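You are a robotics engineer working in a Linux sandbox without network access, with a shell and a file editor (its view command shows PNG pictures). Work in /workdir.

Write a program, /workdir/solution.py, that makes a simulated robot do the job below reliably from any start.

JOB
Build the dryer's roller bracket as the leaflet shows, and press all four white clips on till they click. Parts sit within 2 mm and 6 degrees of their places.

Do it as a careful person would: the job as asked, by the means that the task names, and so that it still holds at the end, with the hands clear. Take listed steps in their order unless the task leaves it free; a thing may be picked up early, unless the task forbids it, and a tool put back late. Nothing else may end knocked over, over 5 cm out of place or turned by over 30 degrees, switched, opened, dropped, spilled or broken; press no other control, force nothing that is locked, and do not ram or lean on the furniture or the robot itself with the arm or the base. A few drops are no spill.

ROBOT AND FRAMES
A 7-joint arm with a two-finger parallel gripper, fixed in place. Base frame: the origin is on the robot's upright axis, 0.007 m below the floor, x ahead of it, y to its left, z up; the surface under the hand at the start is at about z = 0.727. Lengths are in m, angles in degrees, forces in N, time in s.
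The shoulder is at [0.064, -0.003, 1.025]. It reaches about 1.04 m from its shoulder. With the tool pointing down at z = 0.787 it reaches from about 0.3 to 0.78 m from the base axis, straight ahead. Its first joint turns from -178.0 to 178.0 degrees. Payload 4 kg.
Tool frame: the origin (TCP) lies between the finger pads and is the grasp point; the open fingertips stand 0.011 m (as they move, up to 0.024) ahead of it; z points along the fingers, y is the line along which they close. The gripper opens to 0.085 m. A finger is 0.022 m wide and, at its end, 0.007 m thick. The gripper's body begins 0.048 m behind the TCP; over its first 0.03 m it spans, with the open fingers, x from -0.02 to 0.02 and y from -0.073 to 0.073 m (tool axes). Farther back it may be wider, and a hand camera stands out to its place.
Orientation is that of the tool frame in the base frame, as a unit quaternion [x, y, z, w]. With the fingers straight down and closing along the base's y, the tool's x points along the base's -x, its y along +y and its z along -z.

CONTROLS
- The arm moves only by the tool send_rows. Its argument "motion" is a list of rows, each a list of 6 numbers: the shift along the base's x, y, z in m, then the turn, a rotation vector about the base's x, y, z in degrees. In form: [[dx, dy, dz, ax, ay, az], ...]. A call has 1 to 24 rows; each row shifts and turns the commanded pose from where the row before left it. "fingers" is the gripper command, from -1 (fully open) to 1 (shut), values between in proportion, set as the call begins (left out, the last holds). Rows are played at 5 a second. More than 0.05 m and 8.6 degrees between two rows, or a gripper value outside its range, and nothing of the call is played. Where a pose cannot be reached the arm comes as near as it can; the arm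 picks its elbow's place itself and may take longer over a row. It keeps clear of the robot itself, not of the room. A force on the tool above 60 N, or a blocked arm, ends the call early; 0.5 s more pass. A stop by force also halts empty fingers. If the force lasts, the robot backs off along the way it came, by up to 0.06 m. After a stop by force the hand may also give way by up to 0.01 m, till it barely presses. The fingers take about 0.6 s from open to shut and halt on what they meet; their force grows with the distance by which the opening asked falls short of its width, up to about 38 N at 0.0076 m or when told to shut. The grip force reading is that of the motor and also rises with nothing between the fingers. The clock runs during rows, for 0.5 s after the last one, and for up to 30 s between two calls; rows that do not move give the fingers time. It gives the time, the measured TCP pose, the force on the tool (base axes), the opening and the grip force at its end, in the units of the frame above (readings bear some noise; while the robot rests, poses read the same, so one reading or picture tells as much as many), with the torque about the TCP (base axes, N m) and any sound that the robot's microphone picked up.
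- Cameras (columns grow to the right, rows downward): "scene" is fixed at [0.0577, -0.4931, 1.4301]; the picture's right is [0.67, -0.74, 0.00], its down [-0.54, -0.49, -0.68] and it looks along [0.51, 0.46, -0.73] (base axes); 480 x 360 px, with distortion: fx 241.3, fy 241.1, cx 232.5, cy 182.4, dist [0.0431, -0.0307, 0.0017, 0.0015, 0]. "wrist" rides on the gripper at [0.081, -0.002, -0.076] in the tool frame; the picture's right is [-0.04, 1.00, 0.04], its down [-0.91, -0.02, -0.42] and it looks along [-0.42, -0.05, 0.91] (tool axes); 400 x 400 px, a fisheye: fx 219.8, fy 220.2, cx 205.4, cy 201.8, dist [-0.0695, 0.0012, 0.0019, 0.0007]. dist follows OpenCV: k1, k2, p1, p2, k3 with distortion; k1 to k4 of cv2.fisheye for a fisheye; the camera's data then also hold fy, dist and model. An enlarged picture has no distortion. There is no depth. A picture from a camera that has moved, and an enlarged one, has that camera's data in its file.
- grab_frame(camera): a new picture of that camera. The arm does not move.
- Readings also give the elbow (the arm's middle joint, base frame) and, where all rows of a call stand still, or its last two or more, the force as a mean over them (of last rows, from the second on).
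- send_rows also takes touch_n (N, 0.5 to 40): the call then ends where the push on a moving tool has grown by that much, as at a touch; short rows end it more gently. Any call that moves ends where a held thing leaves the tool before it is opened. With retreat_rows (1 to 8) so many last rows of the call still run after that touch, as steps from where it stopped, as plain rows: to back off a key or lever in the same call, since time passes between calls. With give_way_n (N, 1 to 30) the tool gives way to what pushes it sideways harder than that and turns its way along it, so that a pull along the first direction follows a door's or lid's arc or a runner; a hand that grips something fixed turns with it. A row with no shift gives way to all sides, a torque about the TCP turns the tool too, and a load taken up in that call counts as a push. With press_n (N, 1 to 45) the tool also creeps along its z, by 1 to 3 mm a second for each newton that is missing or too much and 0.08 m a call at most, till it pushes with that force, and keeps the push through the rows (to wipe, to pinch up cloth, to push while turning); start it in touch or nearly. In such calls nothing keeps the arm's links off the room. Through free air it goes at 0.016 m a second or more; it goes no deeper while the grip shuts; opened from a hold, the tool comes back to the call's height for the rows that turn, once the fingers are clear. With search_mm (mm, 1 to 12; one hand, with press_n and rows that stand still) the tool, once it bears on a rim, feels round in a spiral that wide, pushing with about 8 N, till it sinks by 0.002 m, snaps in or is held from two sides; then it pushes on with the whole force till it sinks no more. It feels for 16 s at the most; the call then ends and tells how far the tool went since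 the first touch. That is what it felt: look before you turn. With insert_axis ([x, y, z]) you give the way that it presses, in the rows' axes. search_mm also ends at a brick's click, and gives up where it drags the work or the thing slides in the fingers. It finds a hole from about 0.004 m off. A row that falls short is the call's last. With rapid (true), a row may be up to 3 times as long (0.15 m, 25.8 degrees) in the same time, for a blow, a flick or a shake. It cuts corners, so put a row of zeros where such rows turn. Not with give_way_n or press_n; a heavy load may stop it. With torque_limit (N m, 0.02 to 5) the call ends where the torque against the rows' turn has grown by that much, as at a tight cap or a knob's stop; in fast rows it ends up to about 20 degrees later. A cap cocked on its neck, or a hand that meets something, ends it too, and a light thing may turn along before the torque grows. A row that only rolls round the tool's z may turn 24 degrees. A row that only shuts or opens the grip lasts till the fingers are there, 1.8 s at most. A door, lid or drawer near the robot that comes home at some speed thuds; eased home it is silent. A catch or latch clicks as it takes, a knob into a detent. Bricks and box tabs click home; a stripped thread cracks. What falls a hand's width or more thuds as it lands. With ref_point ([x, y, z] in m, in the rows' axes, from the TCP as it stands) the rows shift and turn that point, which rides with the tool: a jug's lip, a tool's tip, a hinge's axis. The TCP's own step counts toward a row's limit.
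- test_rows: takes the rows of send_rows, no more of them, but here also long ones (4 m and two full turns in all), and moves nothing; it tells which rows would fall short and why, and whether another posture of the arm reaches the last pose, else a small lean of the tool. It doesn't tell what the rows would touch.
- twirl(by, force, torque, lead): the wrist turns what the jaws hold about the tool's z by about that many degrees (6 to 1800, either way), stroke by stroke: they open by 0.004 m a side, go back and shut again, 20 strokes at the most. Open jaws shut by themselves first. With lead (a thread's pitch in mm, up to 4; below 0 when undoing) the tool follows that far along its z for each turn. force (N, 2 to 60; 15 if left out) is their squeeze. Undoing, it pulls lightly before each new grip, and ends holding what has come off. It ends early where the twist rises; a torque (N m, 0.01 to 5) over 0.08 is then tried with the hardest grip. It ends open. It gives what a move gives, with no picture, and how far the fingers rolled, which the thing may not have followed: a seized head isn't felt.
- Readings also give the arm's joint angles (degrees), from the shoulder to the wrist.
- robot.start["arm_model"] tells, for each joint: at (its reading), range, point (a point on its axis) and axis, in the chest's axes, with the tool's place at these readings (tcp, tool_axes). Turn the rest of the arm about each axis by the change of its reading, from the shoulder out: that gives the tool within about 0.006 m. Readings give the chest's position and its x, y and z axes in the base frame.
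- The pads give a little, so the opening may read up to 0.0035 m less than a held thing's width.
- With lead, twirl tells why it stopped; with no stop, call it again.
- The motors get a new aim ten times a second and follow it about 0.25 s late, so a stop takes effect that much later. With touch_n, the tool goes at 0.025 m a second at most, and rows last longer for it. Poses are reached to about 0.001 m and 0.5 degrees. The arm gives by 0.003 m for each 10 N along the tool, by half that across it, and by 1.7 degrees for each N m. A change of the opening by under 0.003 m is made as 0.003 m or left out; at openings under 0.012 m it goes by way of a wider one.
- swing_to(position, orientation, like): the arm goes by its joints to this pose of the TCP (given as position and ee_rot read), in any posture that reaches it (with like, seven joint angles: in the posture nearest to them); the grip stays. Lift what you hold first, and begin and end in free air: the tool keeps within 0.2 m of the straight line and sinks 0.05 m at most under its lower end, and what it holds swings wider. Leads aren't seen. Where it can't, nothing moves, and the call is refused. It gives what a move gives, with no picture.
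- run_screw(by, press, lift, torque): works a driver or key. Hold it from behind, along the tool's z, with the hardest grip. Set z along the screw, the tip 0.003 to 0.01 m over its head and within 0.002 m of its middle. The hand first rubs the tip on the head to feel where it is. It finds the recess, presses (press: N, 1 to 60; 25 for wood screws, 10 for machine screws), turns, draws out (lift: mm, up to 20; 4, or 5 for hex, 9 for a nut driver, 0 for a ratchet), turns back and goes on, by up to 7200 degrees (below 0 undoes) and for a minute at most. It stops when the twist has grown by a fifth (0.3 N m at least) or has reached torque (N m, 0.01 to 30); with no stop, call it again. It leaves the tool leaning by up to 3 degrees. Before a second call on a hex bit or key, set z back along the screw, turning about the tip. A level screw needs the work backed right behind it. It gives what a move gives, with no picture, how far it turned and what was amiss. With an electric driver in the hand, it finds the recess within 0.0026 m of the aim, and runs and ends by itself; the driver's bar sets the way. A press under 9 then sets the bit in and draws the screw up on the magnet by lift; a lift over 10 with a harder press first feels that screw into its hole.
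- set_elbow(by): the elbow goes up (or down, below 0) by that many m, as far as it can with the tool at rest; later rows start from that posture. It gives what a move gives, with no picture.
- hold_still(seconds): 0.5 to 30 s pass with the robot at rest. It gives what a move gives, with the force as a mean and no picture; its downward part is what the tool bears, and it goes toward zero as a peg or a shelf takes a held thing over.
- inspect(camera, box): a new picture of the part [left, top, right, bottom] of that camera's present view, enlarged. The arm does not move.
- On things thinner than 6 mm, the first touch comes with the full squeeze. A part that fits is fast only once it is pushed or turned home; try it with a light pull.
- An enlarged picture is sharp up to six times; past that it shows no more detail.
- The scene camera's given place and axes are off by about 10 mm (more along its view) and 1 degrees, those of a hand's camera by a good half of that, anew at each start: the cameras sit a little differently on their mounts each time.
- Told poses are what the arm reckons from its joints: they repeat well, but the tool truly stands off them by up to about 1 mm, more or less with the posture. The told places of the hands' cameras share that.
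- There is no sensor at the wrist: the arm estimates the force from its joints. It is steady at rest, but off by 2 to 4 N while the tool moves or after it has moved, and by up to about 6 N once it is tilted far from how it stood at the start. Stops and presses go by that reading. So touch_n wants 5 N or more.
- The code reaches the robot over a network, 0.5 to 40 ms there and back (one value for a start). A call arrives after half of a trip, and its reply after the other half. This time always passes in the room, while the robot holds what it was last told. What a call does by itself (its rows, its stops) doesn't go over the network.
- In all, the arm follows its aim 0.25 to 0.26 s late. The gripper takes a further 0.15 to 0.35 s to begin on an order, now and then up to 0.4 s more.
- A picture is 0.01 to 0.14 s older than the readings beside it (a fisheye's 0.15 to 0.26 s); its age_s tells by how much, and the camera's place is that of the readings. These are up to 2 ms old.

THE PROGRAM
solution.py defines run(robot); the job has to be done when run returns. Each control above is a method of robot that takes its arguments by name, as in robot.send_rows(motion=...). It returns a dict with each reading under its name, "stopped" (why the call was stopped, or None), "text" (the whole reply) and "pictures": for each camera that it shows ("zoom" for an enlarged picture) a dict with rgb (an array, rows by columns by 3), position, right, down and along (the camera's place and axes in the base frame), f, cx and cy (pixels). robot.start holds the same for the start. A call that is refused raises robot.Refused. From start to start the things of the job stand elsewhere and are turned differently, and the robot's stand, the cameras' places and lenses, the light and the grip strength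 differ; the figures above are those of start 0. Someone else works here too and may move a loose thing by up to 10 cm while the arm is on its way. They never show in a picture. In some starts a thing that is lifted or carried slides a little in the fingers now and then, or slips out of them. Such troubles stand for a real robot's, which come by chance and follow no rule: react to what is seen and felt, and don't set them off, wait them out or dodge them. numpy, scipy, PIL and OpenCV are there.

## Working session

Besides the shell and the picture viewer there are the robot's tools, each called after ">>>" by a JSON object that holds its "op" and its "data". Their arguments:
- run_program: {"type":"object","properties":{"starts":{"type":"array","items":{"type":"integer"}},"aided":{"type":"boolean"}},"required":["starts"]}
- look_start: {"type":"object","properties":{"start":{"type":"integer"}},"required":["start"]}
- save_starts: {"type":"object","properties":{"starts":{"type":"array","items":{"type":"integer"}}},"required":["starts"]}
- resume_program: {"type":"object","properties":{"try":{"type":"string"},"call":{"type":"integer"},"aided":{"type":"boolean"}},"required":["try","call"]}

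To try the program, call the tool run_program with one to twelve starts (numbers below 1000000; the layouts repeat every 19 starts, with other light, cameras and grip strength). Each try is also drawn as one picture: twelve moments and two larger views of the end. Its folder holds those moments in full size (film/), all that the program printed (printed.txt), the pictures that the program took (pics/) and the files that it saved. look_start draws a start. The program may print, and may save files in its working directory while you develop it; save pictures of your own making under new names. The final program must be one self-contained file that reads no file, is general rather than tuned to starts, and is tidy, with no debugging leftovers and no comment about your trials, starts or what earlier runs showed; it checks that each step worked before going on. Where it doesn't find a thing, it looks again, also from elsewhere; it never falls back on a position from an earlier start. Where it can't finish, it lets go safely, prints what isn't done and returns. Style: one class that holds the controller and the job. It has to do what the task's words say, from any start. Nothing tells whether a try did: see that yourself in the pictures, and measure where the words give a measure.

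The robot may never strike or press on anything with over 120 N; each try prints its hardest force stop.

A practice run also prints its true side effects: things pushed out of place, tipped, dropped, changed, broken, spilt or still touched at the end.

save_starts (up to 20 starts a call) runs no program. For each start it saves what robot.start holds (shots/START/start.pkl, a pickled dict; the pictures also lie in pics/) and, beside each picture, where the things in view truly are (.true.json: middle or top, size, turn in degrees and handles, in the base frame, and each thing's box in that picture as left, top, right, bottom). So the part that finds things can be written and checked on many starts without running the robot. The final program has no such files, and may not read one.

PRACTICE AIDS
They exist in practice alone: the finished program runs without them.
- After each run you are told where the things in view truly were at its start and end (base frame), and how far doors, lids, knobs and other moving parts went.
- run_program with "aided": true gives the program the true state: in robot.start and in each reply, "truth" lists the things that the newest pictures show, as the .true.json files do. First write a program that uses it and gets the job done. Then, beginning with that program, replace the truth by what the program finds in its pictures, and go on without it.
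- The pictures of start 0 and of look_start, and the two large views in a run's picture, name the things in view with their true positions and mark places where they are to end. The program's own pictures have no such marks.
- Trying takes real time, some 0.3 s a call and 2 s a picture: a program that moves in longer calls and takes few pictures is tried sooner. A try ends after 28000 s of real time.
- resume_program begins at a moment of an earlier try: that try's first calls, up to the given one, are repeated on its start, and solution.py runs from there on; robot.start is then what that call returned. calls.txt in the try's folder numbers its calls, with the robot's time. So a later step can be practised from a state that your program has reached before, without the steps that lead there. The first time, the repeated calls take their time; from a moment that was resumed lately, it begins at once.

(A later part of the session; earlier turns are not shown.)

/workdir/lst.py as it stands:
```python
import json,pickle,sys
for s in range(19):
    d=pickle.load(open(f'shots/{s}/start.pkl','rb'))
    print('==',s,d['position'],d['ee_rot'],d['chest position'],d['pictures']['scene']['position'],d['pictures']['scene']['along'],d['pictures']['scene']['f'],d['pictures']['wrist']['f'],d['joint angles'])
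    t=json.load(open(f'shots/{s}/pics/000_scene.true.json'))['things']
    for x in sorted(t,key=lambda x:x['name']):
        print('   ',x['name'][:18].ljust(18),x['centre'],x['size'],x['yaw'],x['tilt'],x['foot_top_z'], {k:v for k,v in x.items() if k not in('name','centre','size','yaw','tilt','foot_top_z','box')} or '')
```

View /workdir/v/scene.png

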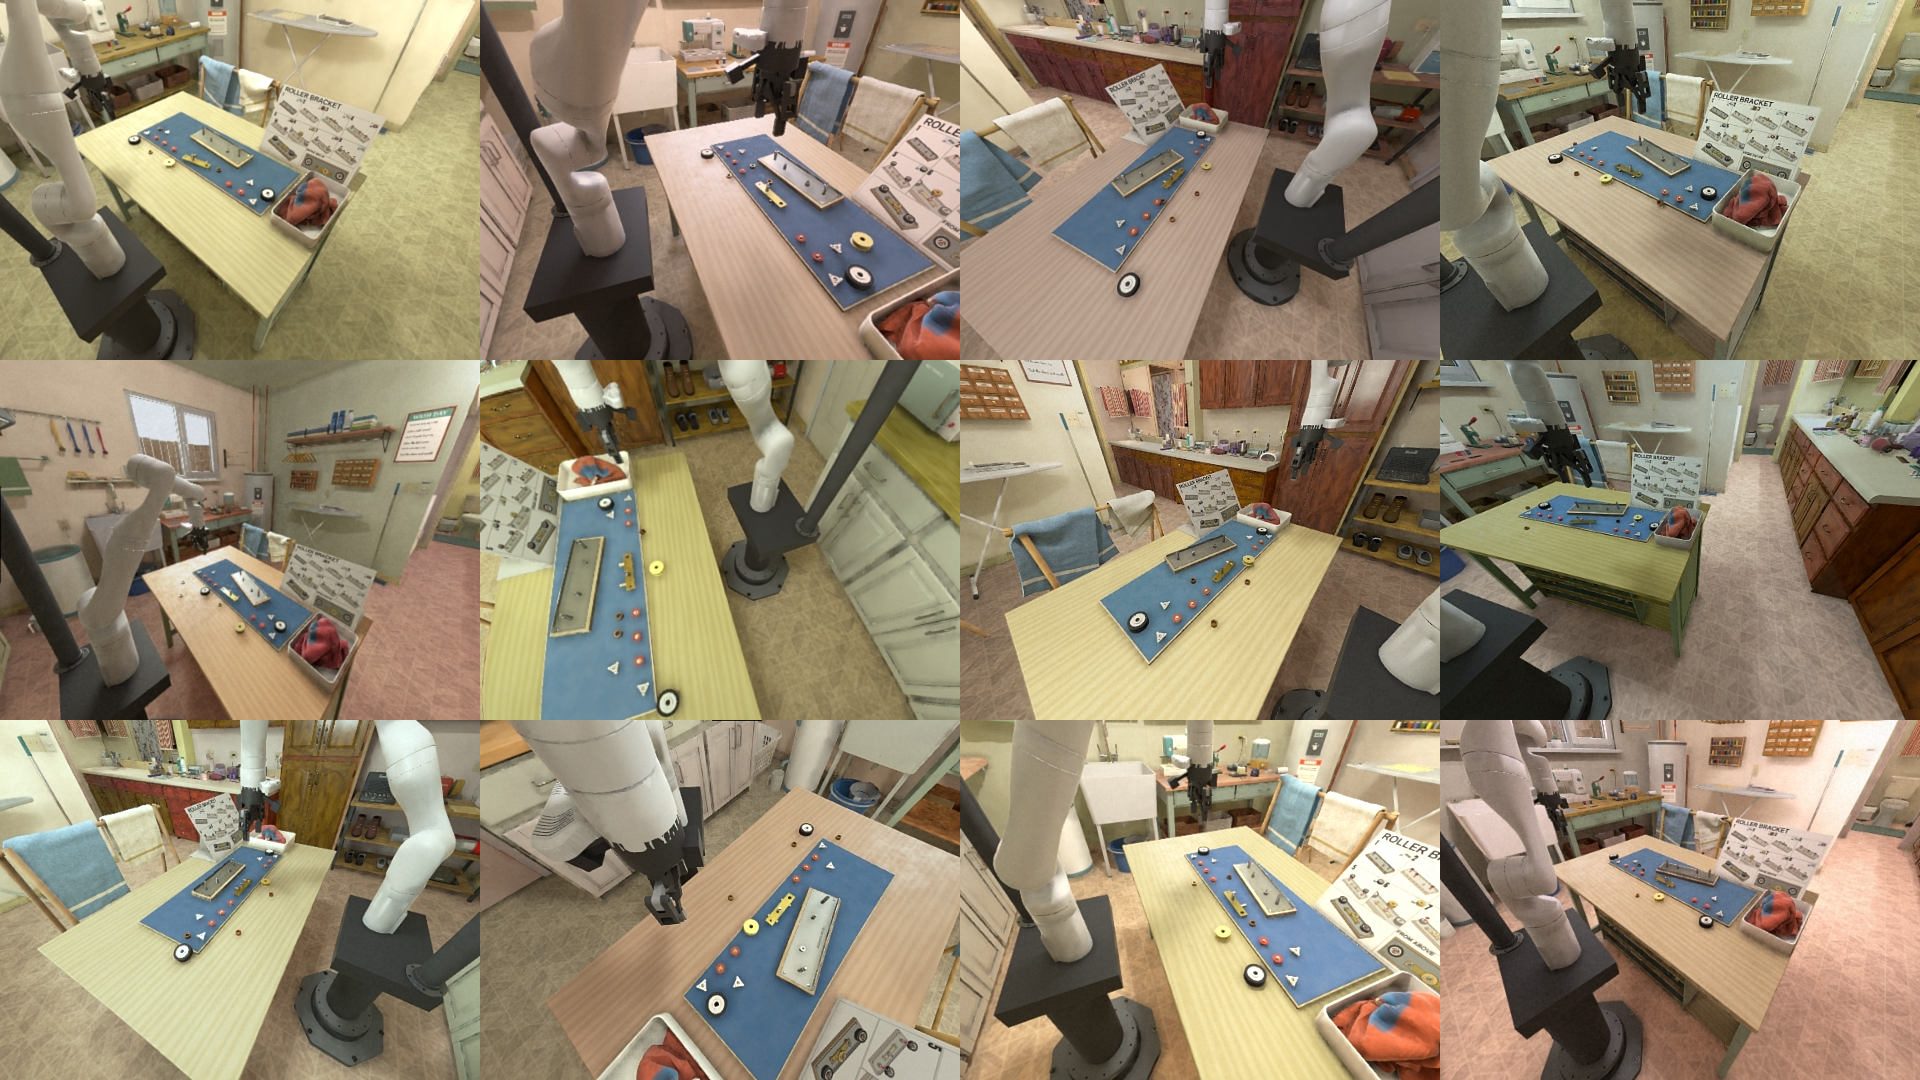

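View /workdir/v/wrist.png

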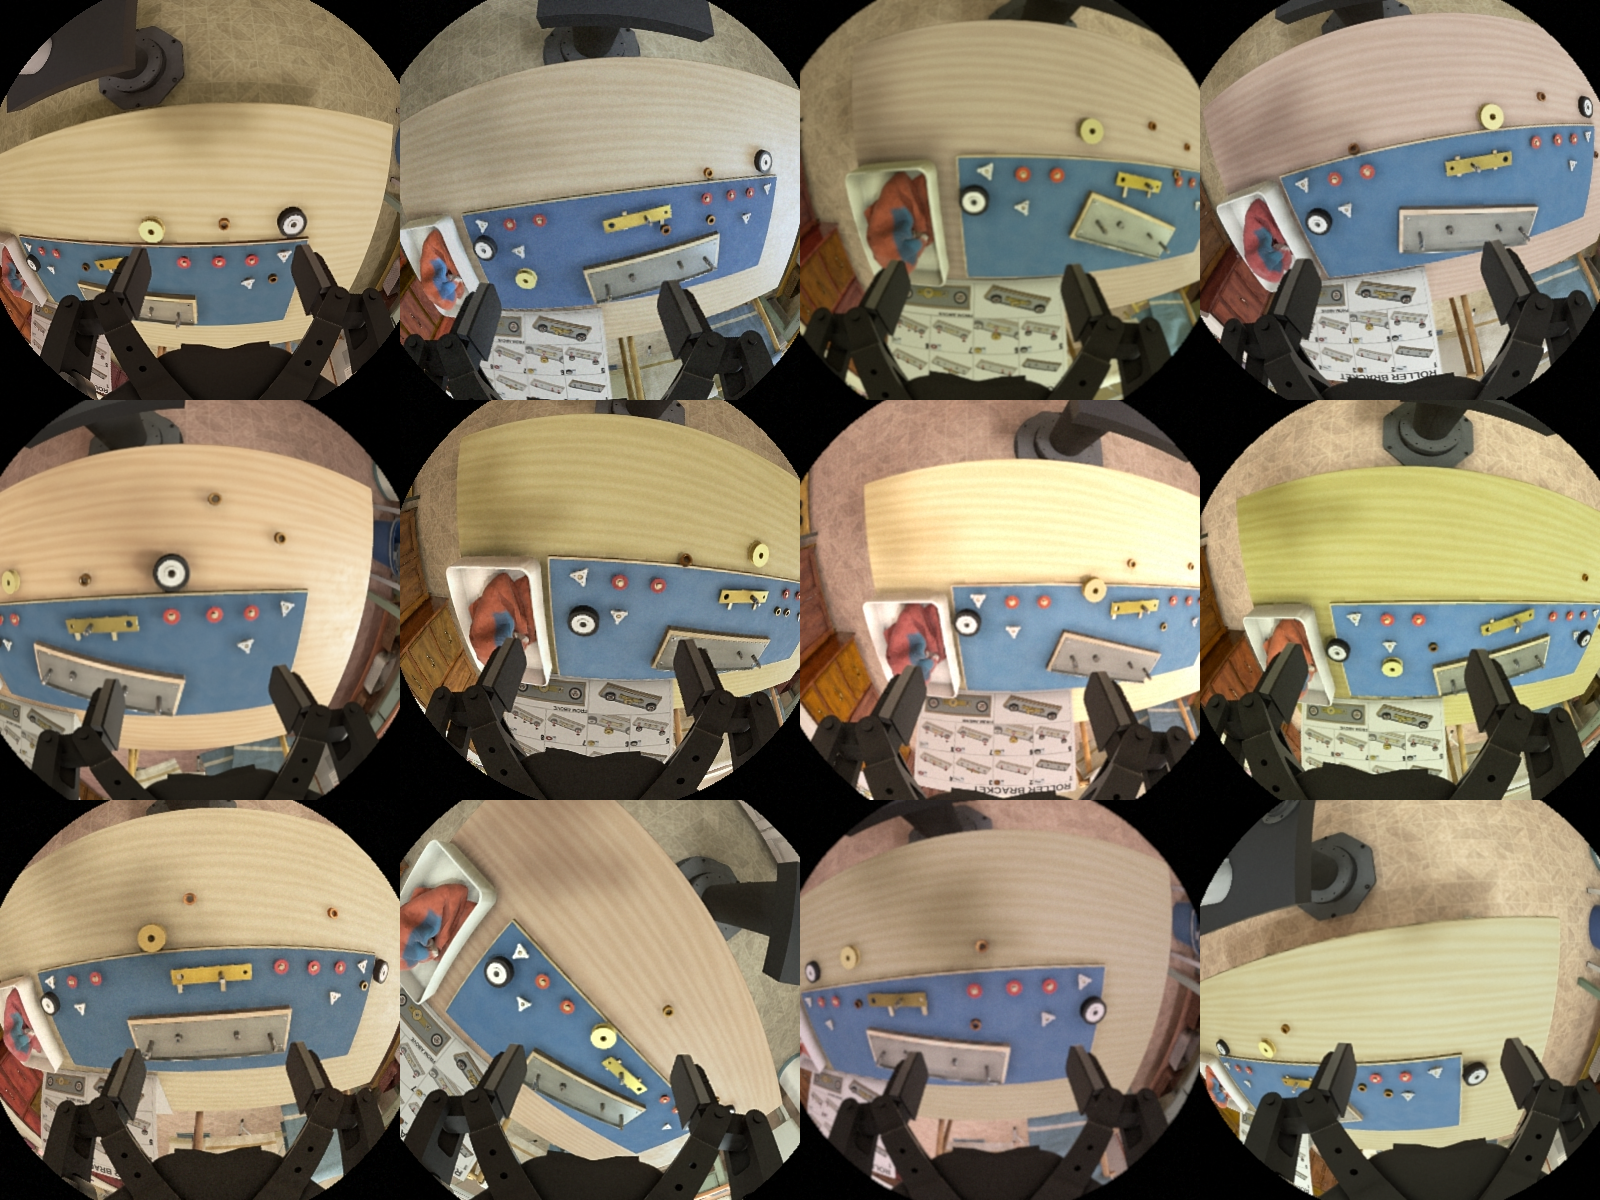

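```bash
cd /workdir; python3 lst.py | grep -E "==|brack|idler arm" | cut -c1-130; python3 lst.py | awk '$0!~/==/' | grep -v " 0 \[" ; cat > solution.py <<'E'
import numpy as np, cv2
def run(robot):
    r=robot.inspect(camera='scene',box=[262,80,372,185])
    print({k:v for k,v in r.items() if k!='pictures'})
    print({a:(b if a!='rgb' else b.shape) for a,b in r['pictures']['zoom'].items()})
    r=robot.inspect(camera='scene',box=[175,115,260,180])
    r=robot.send_rows(motion=[[0.03,-0.02,0,0,0,0]]*10)
    print({k:v for k,v in r.items() if k!='pictures'}, r['pictures'].keys())
    r=robot.grab_frame(camera='wrist')
    r=robot.inspect(camera='wrist',box=[100,100,300,300])
    print({a:(b if a!='rgb' else b.shape) for a,b in r['pictures']['zoom'].items()})
    print(r['text'])
    r=robot.inspect(camera='wrist',box=[0,200,200,400])
    print({a:(b if a!='rgb' else b.shape) for a,b in r['pictures']['zoom'].items()})
    r=robot.inspect(camera='wrist',box=[170,170,236,236])
    print({a:(b if a!='rgb' else b.shape) for a,b in r['pictures']['zoom'].items()})
    print(r['text'])
E
```

```text
== 0 [0.335, 0.3599, 0.9903] [0.0, 1.0, 0.0, 0.0] [0.0, -0.0, 1.025] [ 0.0577 -0.4931  1.4301] [ 0.5057  0.458  -0.7311] 241.3 219
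    dryer roller brack [0.695, 0.145, 0.773] [0.322, 0.107, 0.068] -92.0 0 [0.739, 0.807] 
    idler arm          [0.547, 0.15, 0.765] [0.137, 0.027, 0.035] 103.0 0 [0.747, 0.782] 
== 1 [0.4572, -0.0496, 1.0543] [0.0, 1.0, 0.0, 0.001] [-0.0, -0.0002, 1.0248] [ 0.2234 -0.4883  1.2623] [ 0.2227  0.7697 -0.5984] 
    dryer roller brack [0.689, 0.116, 0.763] [0.318, 0.106, 0.067] -77.0 0 [0.729, 0.797] 
    idler arm          [0.56, 0.059, 0.755] [0.135, 0.027, 0.035] 103.0 0 [0.737, 0.772] 
== 2 [0.509, -0.1892, 1.0265] [0.0, 1.0, 0.0, 0.0] [0.0001, 0.0, 1.0248] [0.2243 0.491  1.2559] [ 0.2849 -0.5964 -0.7505] 162.9 22
    dryer roller brack [0.66, 0.132, 0.759] [0.311, 0.104, 0.066] -107.0 0 [0.726, 0.791] 
    idler arm          [0.543, 0.121, 0.75] [0.132, 0.026, 0.034] 85.0 0 [0.733, 0.767] 
== 3 [0.4659, 0.0658, 1.0476] [0.0, 1.0, 0.0, 0.0] [-0.0001, -0.0001, 1.0248] [ 0.0592 -0.4919  1.2634] [ 0.6096  0.5363 -0.5837] 
    dryer roller brack [0.676, 0.222, 0.765] [0.33, 0.11, 0.07] -96.0 0 [0.73, 0.8] 
    idler arm          [0.525, 0.228, 0.756] [0.14, 0.028, 0.036] -84.0 0 [0.738, 0.774] 
== 4 [0.4873, 0.1977, 0.9889] [0.0, 1.0, 0.0, 0.0] [-0.0, -0.0, 1.0248] [ 0.06   -0.64    1.4226] [ 0.6614  0.6578 -0.3605] 175.2 
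    dryer roller brack [0.69, 0.02, 0.76] [0.323, 0.108, 0.068] -106.0 0 [0.726, 0.794] 
    idler arm          [0.561, 0.051, 0.752] [0.137, 0.027, 0.035] -90.0 0 [0.734, 0.769] 
== 5 [0.5162, -0.1699, 0.9899] [0.0, 1.0, 0.0, 0.001] [-0.0, -0.0, 1.0248] [0.3975 0.4929 1.4255] [-0.1668 -0.4699 -0.8668] 212.7 
    dryer roller brack [0.765, 0.102, 0.771] [0.328, 0.109, 0.069] -102.0 0 [0.737, 0.806] 
    idler arm          [0.614, 0.119, 0.762] [0.139, 0.028, 0.036] 88.0 0 [0.744, 0.78] 
== 6 [0.4777, -0.2601, 1.0669] [0.0, 1.0, 0.0, 0.0] [0.0002, 0.0, 1.0246] [0.2287 0.4909 1.2581] [ 0.5805 -0.6025 -0.5478] 182.1 2
    dryer roller brack [0.721, 0.011, 0.759] [0.328, 0.109, 0.069] -104.0 0 [0.724, 0.794] 
    idler arm          [0.568, 0.038, 0.75] [0.139, 0.028, 0.036] 96.0 0 [0.732, 0.768] 
== 7 [0.4791, -0.1206, 1.0429] [0.0, 1.0, -0.001, 0.0] [0.0001, 0.0, 1.0248] [ 0.0606 -0.646   1.2693] [ 0.7022  0.2628 -0.6617] 1
    dryer roller brack [0.756, 0.134, 0.771] [0.313, 0.104, 0.066] -74.0 0 [0.738, 0.804] 
    idler arm          [0.626, 0.128, 0.763] [0.133, 0.027, 0.034] 110.0 0 [0.745, 0.78] 
== 8 [0.5412, 0.0471, 0.9973] [0.0, 1.0, 0.0, 0.0] [0.0001, -0.0001, 1.0247] [0.2257 0.6398 1.2678] [ 0.3761 -0.6747 -0.6351] 188.
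    dryer roller brack [0.711, 0.038, 0.769] [0.311, 0.104, 0.066] -88.0 0 [0.736, 0.802] 
    idler arm          [0.585, 0.045, 0.76] [0.132, 0.026, 0.034] 92.0 0 [0.743, 0.777] 
== 9 [0.1521, -0.4828, 0.994] [0.0, 1.0, 0.0, 0.0] [0.0, -0.0001, 1.0247] [ 0.2207 -0.6435  1.2596] [ 0.0444  0.4297 -0.9019] 178.
    dryer roller brack [0.472, -0.517, 0.764] [0.307, 0.102, 0.065] -123.0 0 [0.732, 0.797] 
    idler arm          [0.403, -0.425, 0.756] [0.13, 0.026, 0.034] -137.0 0 [0.739, 0.773] 
== 10 [0.5044, 0.202, 0.9991] [0.0, 1.0, 0.0, 0.0] [-0.0, -0.0001, 1.0248] [ 0.2244 -0.4891  1.2693] [ 0.2938  0.7159 -0.6334] 226
    dryer roller brack [0.709, 0.06, 0.771] [0.318, 0.106, 0.067] -98.0 0 [0.737, 0.804] 
    idler arm          [0.569, 0.008, 0.762] [0.135, 0.027, 0.035] 88.0 0 [0.745, 0.78] 
== 11 [0.2614, 0.4146, 0.9795] [0.0, 1.0, 0.001, 0.0] [-0.0, 0.0, 1.0248] [ 0.0584 -0.4912  1.2666] [ 0.5581  0.5811 -0.5922] 193.
    dryer roller brack [0.699, 0.091, 0.767] [0.32, 0.107, 0.068] 111.0 0 [0.733, 0.801] 
    idler arm          [0.564, 0.121, 0.759] [0.136, 0.027, 0.035] -84.0 0 [0.741, 0.776] 
== 12 [0.4617, -0.286, 1.0285] [-0.001, 1.0, 0.0, 0.001] [0.0, 0.0, 1.0248] [0.2296 0.4954 1.4281] [ 0.6378 -0.3027 -0.7083] 212.0
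    dryer roller brack [0.741, -0.016, 0.771] [0.32, 0.107, 0.068] -99.0 0 [0.737, 0.804] 
    idler arm          [0.581, 0.026, 0.762] [0.136, 0.027, 0.035] 91.0 0 [0.745, 0.78] 
== 13 [0.43, -0.1635, 1.0676] [0.0, 1.0, 0.0, 0.0] [0.0, -0.0001, 1.0249] [0.4006 0.6404 1.43  ] [ 0.0355 -0.6359 -0.771 ] 189.0 2
    dryer roller brack [0.758, 0.189, 0.773] [0.312, 0.104, 0.066] 114.0 0 [0.74, 0.806] 
    idler arm          [0.588, 0.133, 0.764] [0.132, 0.026, 0.034] 86.0 0 [0.747, 0.781] 
== 14 [0.474, -0.0049, 1.0611] [0.0, 1.0, -0.001, 0.001] [-0.0001, -0.0, 1.0249] [0.4017 0.6396 1.2531] [ 0.1118 -0.6875 -0.7175] 
    dryer roller brack [0.7, 0.144, 0.755] [0.309, 0.103, 0.065] -80.0 0 [0.722, 0.788] 
    idler arm          [0.574, 0.125, 0.747] [0.131, 0.026, 0.034] -84.0 0 [0.73, 0.764] 
== 15 [0.4252, -0.1741, 1.0757] [0.0, 1.0, 0.0, 0.0] [-0.0001, 0.0001, 1.0248] [0.2217 0.6382 1.2671] [ 0.1131 -0.7866 -0.607 ] 21
    dryer roller brack [0.66, 0.017, 0.769] [0.324, 0.108, 0.069] -78.0 0 [0.734, 0.803] 
    idler arm          [0.537, 0.022, 0.76] [0.137, 0.027, 0.036] 95.0 0 [0.742, 0.778] 
== 16 [0.4818, -0.2498, 1.0605] [0.0, 1.0, 0.001, 0.0] [0.0001, 0.0, 1.0247] [0.4054 0.6397 1.2641] [ 0.36   -0.6785 -0.6403] 185.
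    dryer roller brack [0.728, 0.058, 0.765] [0.307, 0.102, 0.065] -108.0 0 [0.732, 0.797] 
    idler arm          [0.602, 0.057, 0.757] [0.13, 0.026, 0.034] 82.0 0 [0.74, 0.773] 
== 17 [0.3657, 0.3576, 0.9908] [0.0, 1.0, 0.0, 0.0] [-0.0, -0.0001, 1.0246] [ 0.0606 -0.4915  1.4285] [ 0.6993  0.5659 -0.4368] 20
    dryer roller brack [0.717, 0.06, 0.766] [0.311, 0.104, 0.066] 89.0 0 [0.733, 0.799] 
    idler arm          [0.602, 0.126, 0.758] [0.132, 0.026, 0.034] -86.0 0 [0.741, 0.775] 
== 18 [0.5397, -0.0013, 0.9746] [0.0, 1.0, 0.0, 0.0] [-0.0001, 0.0, 1.0249] [0.2316 0.4946 1.2637] [ 0.7674 -0.3587 -0.5315] 222.8
    dryer roller brack [0.71, 0.033, 0.764] [0.318, 0.106, 0.067] -93.0 0 [0.73, 0.797] 
    idler arm          [0.563, 0.073, 0.755] [0.135, 0.027, 0.035] 86.0 0 [0.738, 0.773] 
    bronze bushing     [0.479, -0.006, 0.73] [0.021, 0.021, 0.012] -75.0 43 [0.716, 0.743] 
    black drum roller  [0.565, 0.521, 0.741] [0.058, 0.058, 0.022] 166.0 12 [0.724, 0.759] 
    bronze bushing     [0.547, -0.032, 0.736] [0.021, 0.021, 0.012] 32.0 41 [0.722, 0.75] 
    black drum roller  [0.579, 0.429, 0.741] [0.055, 0.055, 0.021] 85.0 14 [0.724, 0.758] 
    black drum roller  [0.519, 0.531, 0.738] [0.056, 0.056, 0.021] 66.0 13 [0.72, 0.757] 
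    black drum roller  [0.592, 0.421, 0.746] [0.056, 0.056, 0.021] 2.0 22 [0.725, 0.766] 
```

>>> {"op": "run_program", "data": {"starts": [0], "aided": true}}

```text
start 0: the program ran to its end; ended at 3 s after 7 calls; force stops 0; side effects: none; picture: runs/002_start0/film.png
truly, at the start (base frame, m): dryer roller bracket middle [0.695, 0.145, 0.773], turned -92.0 degrees; bronze bushing middle [0.458, 0.371, 0.733], turned -18.0 degrees; red fiber washer middle [0.535, 0.36, 0.75], turned 86.0 degrees; black drum roller middle [0.457, 0.5, 0.738], turned -71.0 degrees; red fiber washer middle [0.534, 0.426, 0.75], turned -88.0 degrees; bronze bushing middle [0.576, 0.04, 0.745], turned -29.0 degrees; red fiber washer middle [0.543, -0.048, 0.75], turned 85.0 degrees; black drum roller middle [0.6, -0.198, 0.75], turned -72.0 degrees; red fiber washer middle [0.543, -0.112, 0.75], turned 94.0 degrees; bronze bushing middle [0.594, 0.478, 0.745], turned 43.0 degrees; idler arm middle [0.547, 0.15, 0.765], turned 103.0 degrees; red fiber washer middle [0.536, 0.292, 0.75], turned -72.0 degrees; yellow idler pulley middle [0.466, 0.237, 0.737], turned 70.0 degrees; white retaining clip middle [0.601, 0.425, 0.75], turned -73.0 degrees; white retaining clip middle [0.61, -0.106, 0.75], turned -82.0 degrees; white retaining clip middle [0.529, 0.491, 0.75], turned -83.0 degrees
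truly, at the end (base frame, m): dryer roller bracket middle [0.695, 0.145, 0.773], turned -92.0 degrees; bronze bushing middle [0.458, 0.371, 0.733], turned -18.0 degrees; red fiber washer middle [0.535, 0.36, 0.75], turned 86.0 degrees; black drum roller middle [0.457, 0.5, 0.738], turned -71.0 degrees; red fiber washer middle [0.534, 0.426, 0.75], turned -88.0 degrees; bronze bushing middle [0.576, 0.04, 0.745], turned -29.0 degrees; red fiber washer middle [0.543, -0.048, 0.75], turned 85.0 degrees; black drum roller middle [0.6, -0.198, 0.75], turned -72.0 degrees; red fiber washer middle [0.543, -0.112, 0.75], turned 94.0 degrees; bronze bushing middle [0.594, 0.478, 0.745], turned 43.0 degrees; idler arm middle [0.547, 0.15, 0.765], turned 103.0 degrees; red fiber washer middle [0.536, 0.292, 0.75], turned -72.0 degrees; yellow idler pulley middle [0.466, 0.237, 0.737], turned 70.0 degrees; white retaining clip middle [0.601, 0.425, 0.75], turned -73.0 degrees; white retaining clip middle [0.61, -0.106, 0.75], turned -82.0 degrees; white retaining clip middle [0.529, 0.491, 0.75], turned -83.0 degrees
e': 'bronze bushing', 'centre': [0.576, 0.04, 0.745], 'size': [0.021, 0.021, 0.012], 'yaw': -29.0, 'tilt': 0, 'foot_top_z': [0.739, 0.751]}, {'name': 'red fiber washer', 'centre': [0.543, -0.048, 0.75], 'size': [0.026, 0.026, 0.002], 'yaw': 85.0, 'tilt': 0, 'foot_top_z': [0.749, 0.751]}, {'name': 'black drum roller', 'centre': [0.6, -0.198, 0.75], 'size': [0.057, 0.057, 0.021], 'yaw': -72.0, 'tilt': 0, 'foot_top_z': [0.739, 0.761]}, {'name': 'red fiber washer', 'centre': [0.543, -0.112, 0.75], 'size': [0.026, 0.026, 0.002], 'yaw': 94.0, 'tilt': 0, 'foot_top_z': [0.749, 0.751]}, {'name': 'bronze bushing', 'centre': [0.594, 0.478, 0.745], 'size': [0.021, 0.021, 0.012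], 'yaw': 43.0, 'tilt': 0, 'foot_top_z': [0.739, 0.751]}, {'name': 'idler arm', 'centre': [0.547, 0.15, 0.765], 'size': [0.137, 0.027, 0.035], 'yaw': 103.0, 'tilt': 0, 'foot_top_z': [0.747, 0.782]}, {'name': 'red fiber washer', 'centre': [0.536, 0.292, 0.75], 'size': [0.026, 0.026, 0.002], 'yaw': -72.0, 'tilt': 0, 'foot_top_z': [0.749, 0.751]}, {'name': 'yellow idler pulley', 'centre': [0.466, 0.237, 0.737], 'size': [0.048, 0.048, 0.02], 'yaw': 70.0, 'tilt': 0, 'foot_top_z': [0.727, 0.747]}, {'name': 'white retaining clip', 'centre': [0.601, 0.425, 0.75], 'size': [0.031, 0.027, 0.006], 'yaw': -73.0, 'tilt': 0, 'foot_top_z': [0.747, 0.753]}, {'name': 'white retaining clip', 'centre': [0.61, -0.106, 0.75], 'size': [0.031, 0.027, 0.006], 'yaw': -82.0, 'tilt': 0, 'foot_top_z': [0.747, 0.753]}, {'name': 'white retaining clip', 'centre': [0.529, 0.491, 0.75], 'size': [0.031, 0.027, 0.006], 'yaw': -83.0, 'tilt': 0, 'foot_top_z': [0.747, 0.753]}]} dict_keys([])
{'position': array([0.5536, 0.1579, 1.0654]), 'right': array([ 0.0401,  0.9986, -0.0359]), 'down': array([ 0.9081, -0.0214,  0.4182]), 'along': array([ 0.4168, -0.0493, -0.9076]), 'f': 358.1, 'cx': 213.0, 'cy': 204.3, 'age_s': 0.218, 'rgb': (400, 400, 3)}
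1.63 times; it has an f, cx and cy of its own
{'position': array([0.5536, 0.1579, 1.0653]), 'right': array([ 0.0402,  0.9986, -0.036 ]), 'down': array([ 0.9081, -0.0214,  0.4183]), 'along': array([ 0.417 , -0.0495, -0.9076]), 'f': 185.3, 'cx': 397.2, 'cy': 2.3, 'age_s': 0.228, 'rgb': (400, 400, 3)}
{'position': array([0.5536, 0.1579, 1.0653]), 'right': array([ 0.0403,  0.9986, -0.0362]), 'down': array([ 0.908 , -0.0214,  0.4185]), 'along': array([ 0.4171, -0.0496, -0.9075]), 'f': 1306.8, 'cx': 214.8, 'cy': 192.5, 'age_s': 0.205, 'rgb': (400, 400, 3)}
5.95 times; it has an f, cx and cy of its own
```

```bash
cd /workdir; ls -R runs/002_start0; cat runs/002_start0/calls.txt; cut -c1-900 runs/002_start0/printed.txt | head -3; python3 -c "
import cv2,glob
for i,f in enumerate(sorted(glob.glob('runs/002_start0/pics/*.png'))):
    im=cv2.imread(f);print(f,im.shape)
    cv2.imwrite(f'v/a{i}.png',cv2.resize(im,None,fx=3,fy=3,interpolation=cv2.INTER_CUBIC))
"
```

```text
runs/002_start0:
calls.txt
film
film.png
pics
printed.txt
solution.py

runs/002_start0/film:
00_0s.png
01_0s.png
02_0s.png
03_0s.png
04_0s.png
05_0s.png
06_3s.png
07_3s.png
08_3s.png
09_3s.png
10_3s.png
11_3s.png

runs/002_start0/pics:
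000_scene.json
000_scene.png
000_wrist.json
000_wrist.png
001_zoom.json
001_zoom.png
002_zoom.json
002_zoom.png
004_wrist.json
004_wrist.png
005_zoom.json
005_zoom.png
006_zoom.json
006_zoom.png
007_zoom.json
007_zoom.png
1 0.0 s inspect
2 0.0 s inspect
3 2.5 s send_rows
4 2.5 s grab_frame
5 2.5 s inspect
6 2.6 s inspect
7 2.6 s inspect
{'stopped': None, 'text': '3.43 times; it has an f, cx and cy of its own', '3.43 times; it has an f, cx and cy of its own': '', 'truth': [{'name': 'dryer roller bracket', 'centre': [0.695, 0.145, 0.773], 'size': [0.322, 0.107, 0.068], 'yaw': -92.0, 'tilt': 0, 'foot_top_z': [0.739, 0.807]}, {'name': 'bronze bushing', 'centre': [0.458, 0.371, 0.733], 'size': [0.021, 0.021, 0.012], 'yaw': -18.0, 'tilt': 0, 'foot_top_z': [0.727, 0.739]}, {'name': 'red fiber washer', 'centre': [0.535, 0.36, 0.75], 'size': [0.026, 0.026, 0.002], 'yaw': 86.0, 'tilt': 0, 'foot_top_z': [0.749, 0.751]}, {'name': 'black drum roller', 'centre': [0.457, 0.5, 0.738], 'size': [0.057, 0.057, 0.021], 'yaw': -71.0, 'tilt': 0, 'foot_top_z': [0.727, 0.749]}, {'name': 'red fiber washer', 'centre': [0.534, 0.426, 0.75], 'size': [0.026, 0.026, 0.002], 'yaw': -88.0, 'tilt': 0, 'foot_top_z': [0.749, 0.751]}, {'name': 'bronze bus
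{'position': array([ 0.0577, -0.4931,  1.4301]), 'right': array([ 0.6713, -0.7412,  0.    ]), 'down': array([-0.5419, -0.4908, -0.6822]), 'along': array([ 0.5057,  0.458 , -0.7311]), 'f': 827.3, 'cx': -46.2, 'cy': 349.3, 'age_s': 0.038, 'rgb': (358, 480, 3)}
{'stopped': None, 'text': "time: 2.5\nposition: [0.6345, 0.1597, 0.99]\nee_rot: [0.0, 1.0, 0.001, -0.003]\nft_force: [0.2, -1.7, -0.1]\nwrist_torque: [0.21, 0.01, 0.09]\nopening: 0.0851\ngripper_force: 0.2\njoint angles: [15.5, 42.6, 0.6, 53.8, -0.6, 83.8, 164.9]\nelbow: [0.3359, 0.071, 1.334]\njoints allow a turn about the tool's z of: [360.0, -10.0]\nchest position: [0.0, -0.0, 1.025]\nchest axes: [[1.0, 0.0, 0.0], [0.0, 1.0, 0.0], [0.0, 0.0, 1.0]]", 'time': 2.5, 'position': [0.6345, 0.1597, 0.99], 'ee_rot': [0.0, 1.0, 0.001, -0.003], 'ft_force': [0.2, -1.7, -0.1], 'wrist_torque': [0.21, 0.01, 0.09], 'opening': 0.0851, 'gripper_force': 0.2, 'joint angles': [15.5, 42.6, 0.6, 53.8, -0.6, 83.8, 164.9], 'elbow': [0.3359, 0.071, 1.334], "joints allow a turn about the tool's z of": [360.0, -10.0], 'chest position': [0.0, -0.0, 1.025], 'chest axes': [[1.0, 0.0, 0.0], [0.0, 1.0, 0.0], [0.0, 0.
runs/002_start0/pics/000_scene.png (360, 480, 3)
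runs/002_start0/pics/000_wrist.png (400, 400, 3)
runs/002_start0/pics/001_zoom.png (358, 480, 3)
runs/002_start0/pics/002_zoom.png (358, 480, 3)
runs/002_start0/pics/004_wrist.png (400, 400, 3)
runs/002_start0/pics/005_zoom.png (400, 400, 3)
runs/002_start0/pics/006_zoom.png (400, 400, 3)
runs/002_start0/pics/007_zoom.png (400, 400, 3)
```

View /workdir/runs/002_start0/film.png

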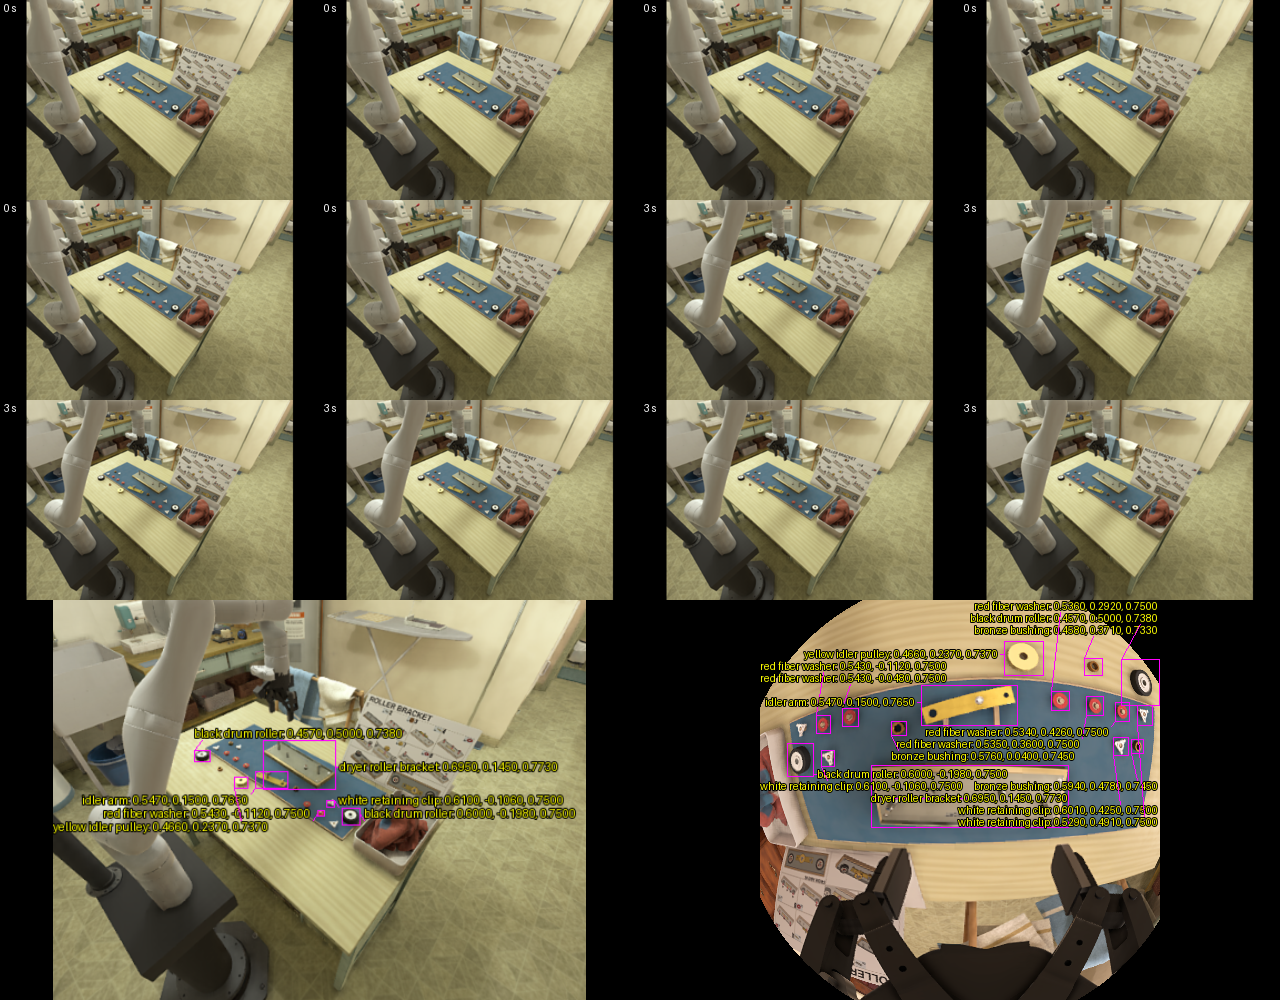

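View /workdir/v/a2.png

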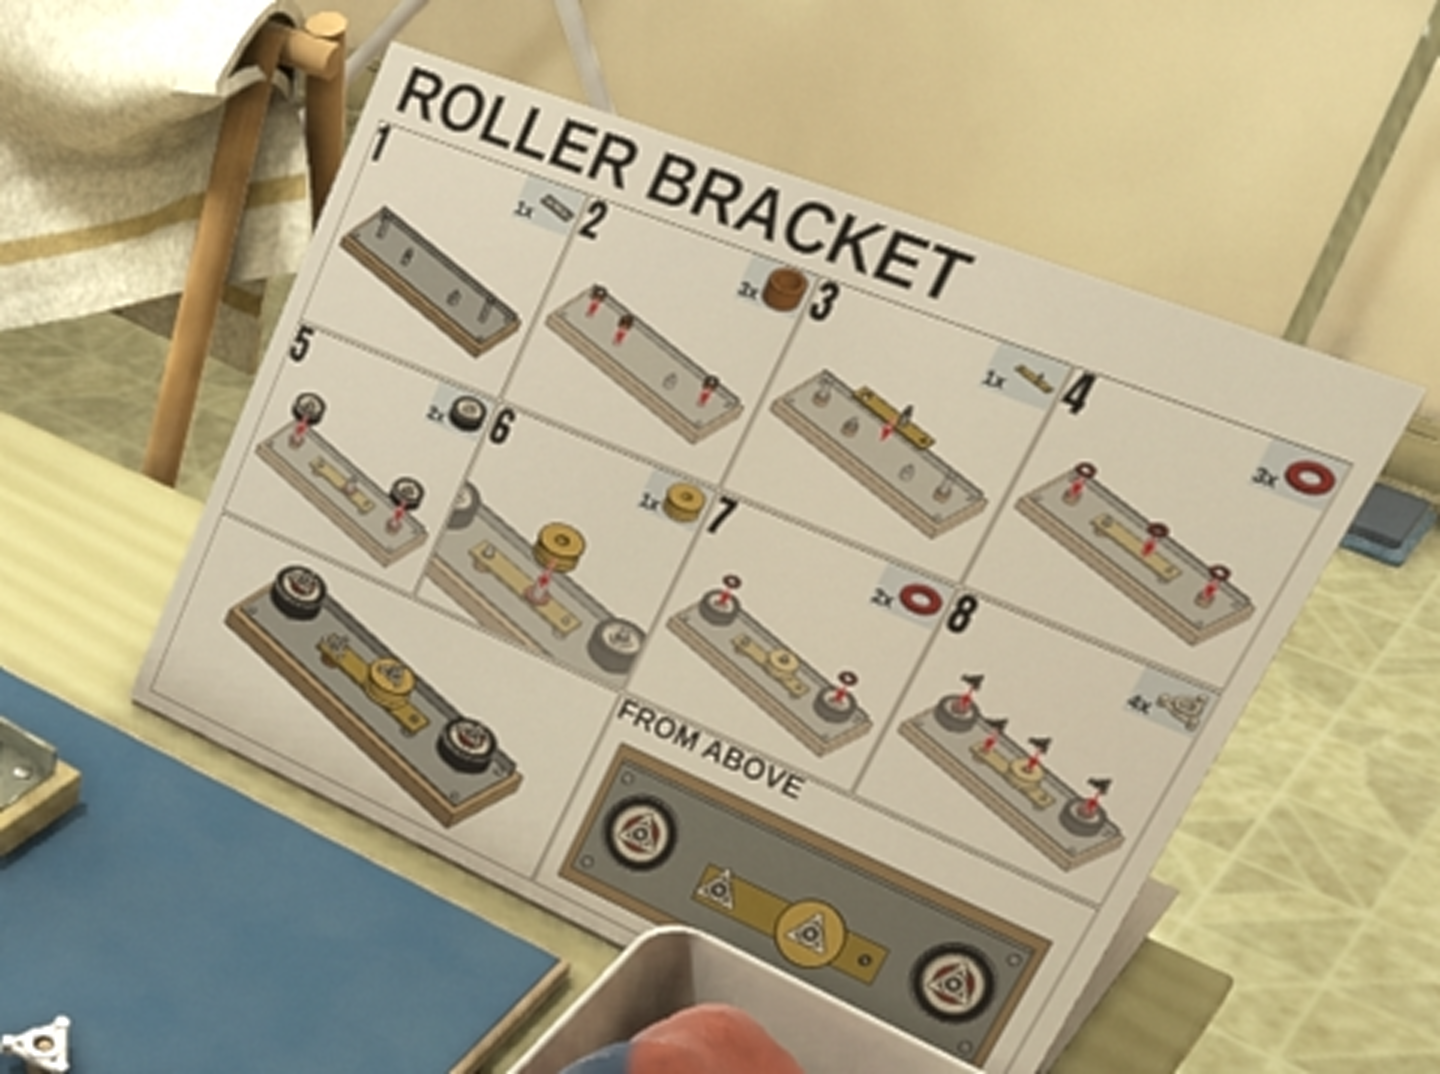

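View /workdir/v/a5.png

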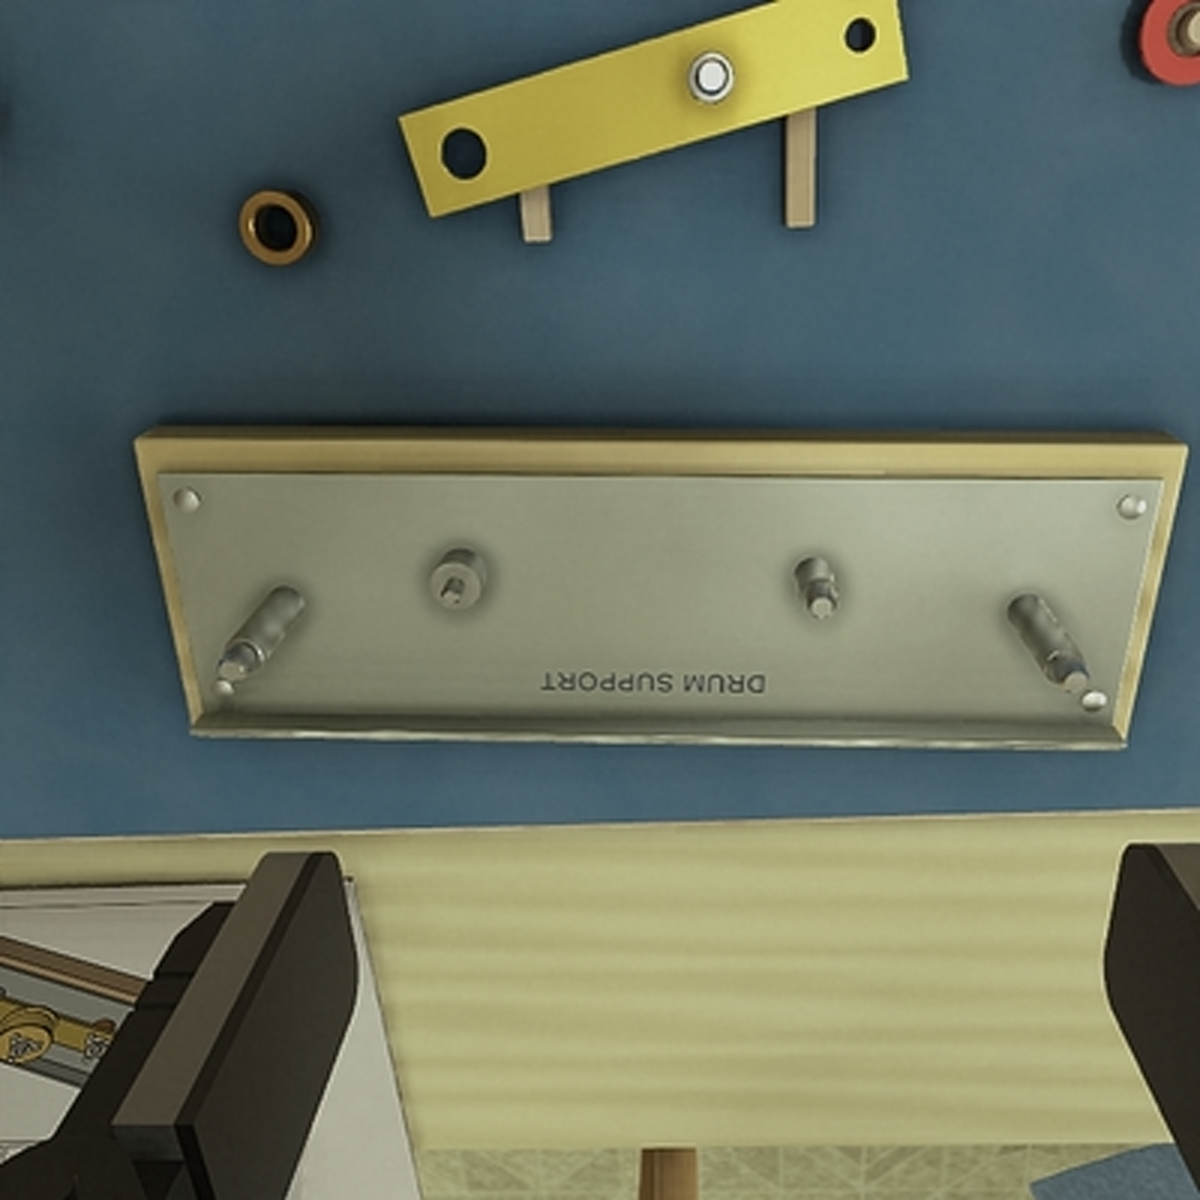

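>>> {"op": "save_starts", "data": {"starts": [19,20,21,22,23,24,28,32,38,41,43,47,57,60,62,66,100,1000,5000,77777]}}

```text
shots/19: start.pkl, pics/000_scene.true.json, pics/000_wrist.true.json
shots/20: start.pkl, pics/000_scene.true.json, pics/000_wrist.true.json
shots/21: start.pkl, pics/000_scene.true.json, pics/000_wrist.true.json
shots/22: start.pkl, pics/000_scene.true.json, pics/000_wrist.true.json
shots/23: start.pkl, pics/000_scene.true.json, pics/000_wrist.true.json
shots/24: start.pkl, pics/000_scene.true.json, pics/000_wrist.true.json
shots/28: start.pkl, pics/000_scene.true.json, pics/000_wrist.true.json
shots/32: start.pkl, pics/000_scene.true.json, pics/000_wrist.true.json
shots/38: start.pkl, pics/000_scene.true.json, pics/000_wrist.true.json
shots/41: start.pkl, pics/000_scene.true.json, pics/000_wrist.true.json
shots/43: start.pkl, pics/000_scene.true.json, pics/000_wrist.true.json
shots/47: start.pkl, pics/000_scene.true.json, pics/000_wrist.true.json
shots/57: start.pkl, pics/000_scene.true.json, pics/000_wrist.true.json
shots/60: start.pkl, pics/000_scene.true.json, pics/000_wrist.true.json
shots/62: start.pkl, pics/000_scene.true.json, pics/000_wrist.true.json
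shots/66: start.pkl, pics/000_scene.true.json, pics/000_wrist.true.json
shots/100: start.pkl, pics/000_scene.true.json, pics/000_wrist.true.json
shots/1000: start.pkl, pics/000_scene.true.json, pics/000_wrist.true.json
shots/5000: start.pkl, pics/000_scene.true.json, pics/000_wrist.true.json
shots/77777: start.pkl, pics/000_scene.true.json, pics/000_wrist.true.json
```

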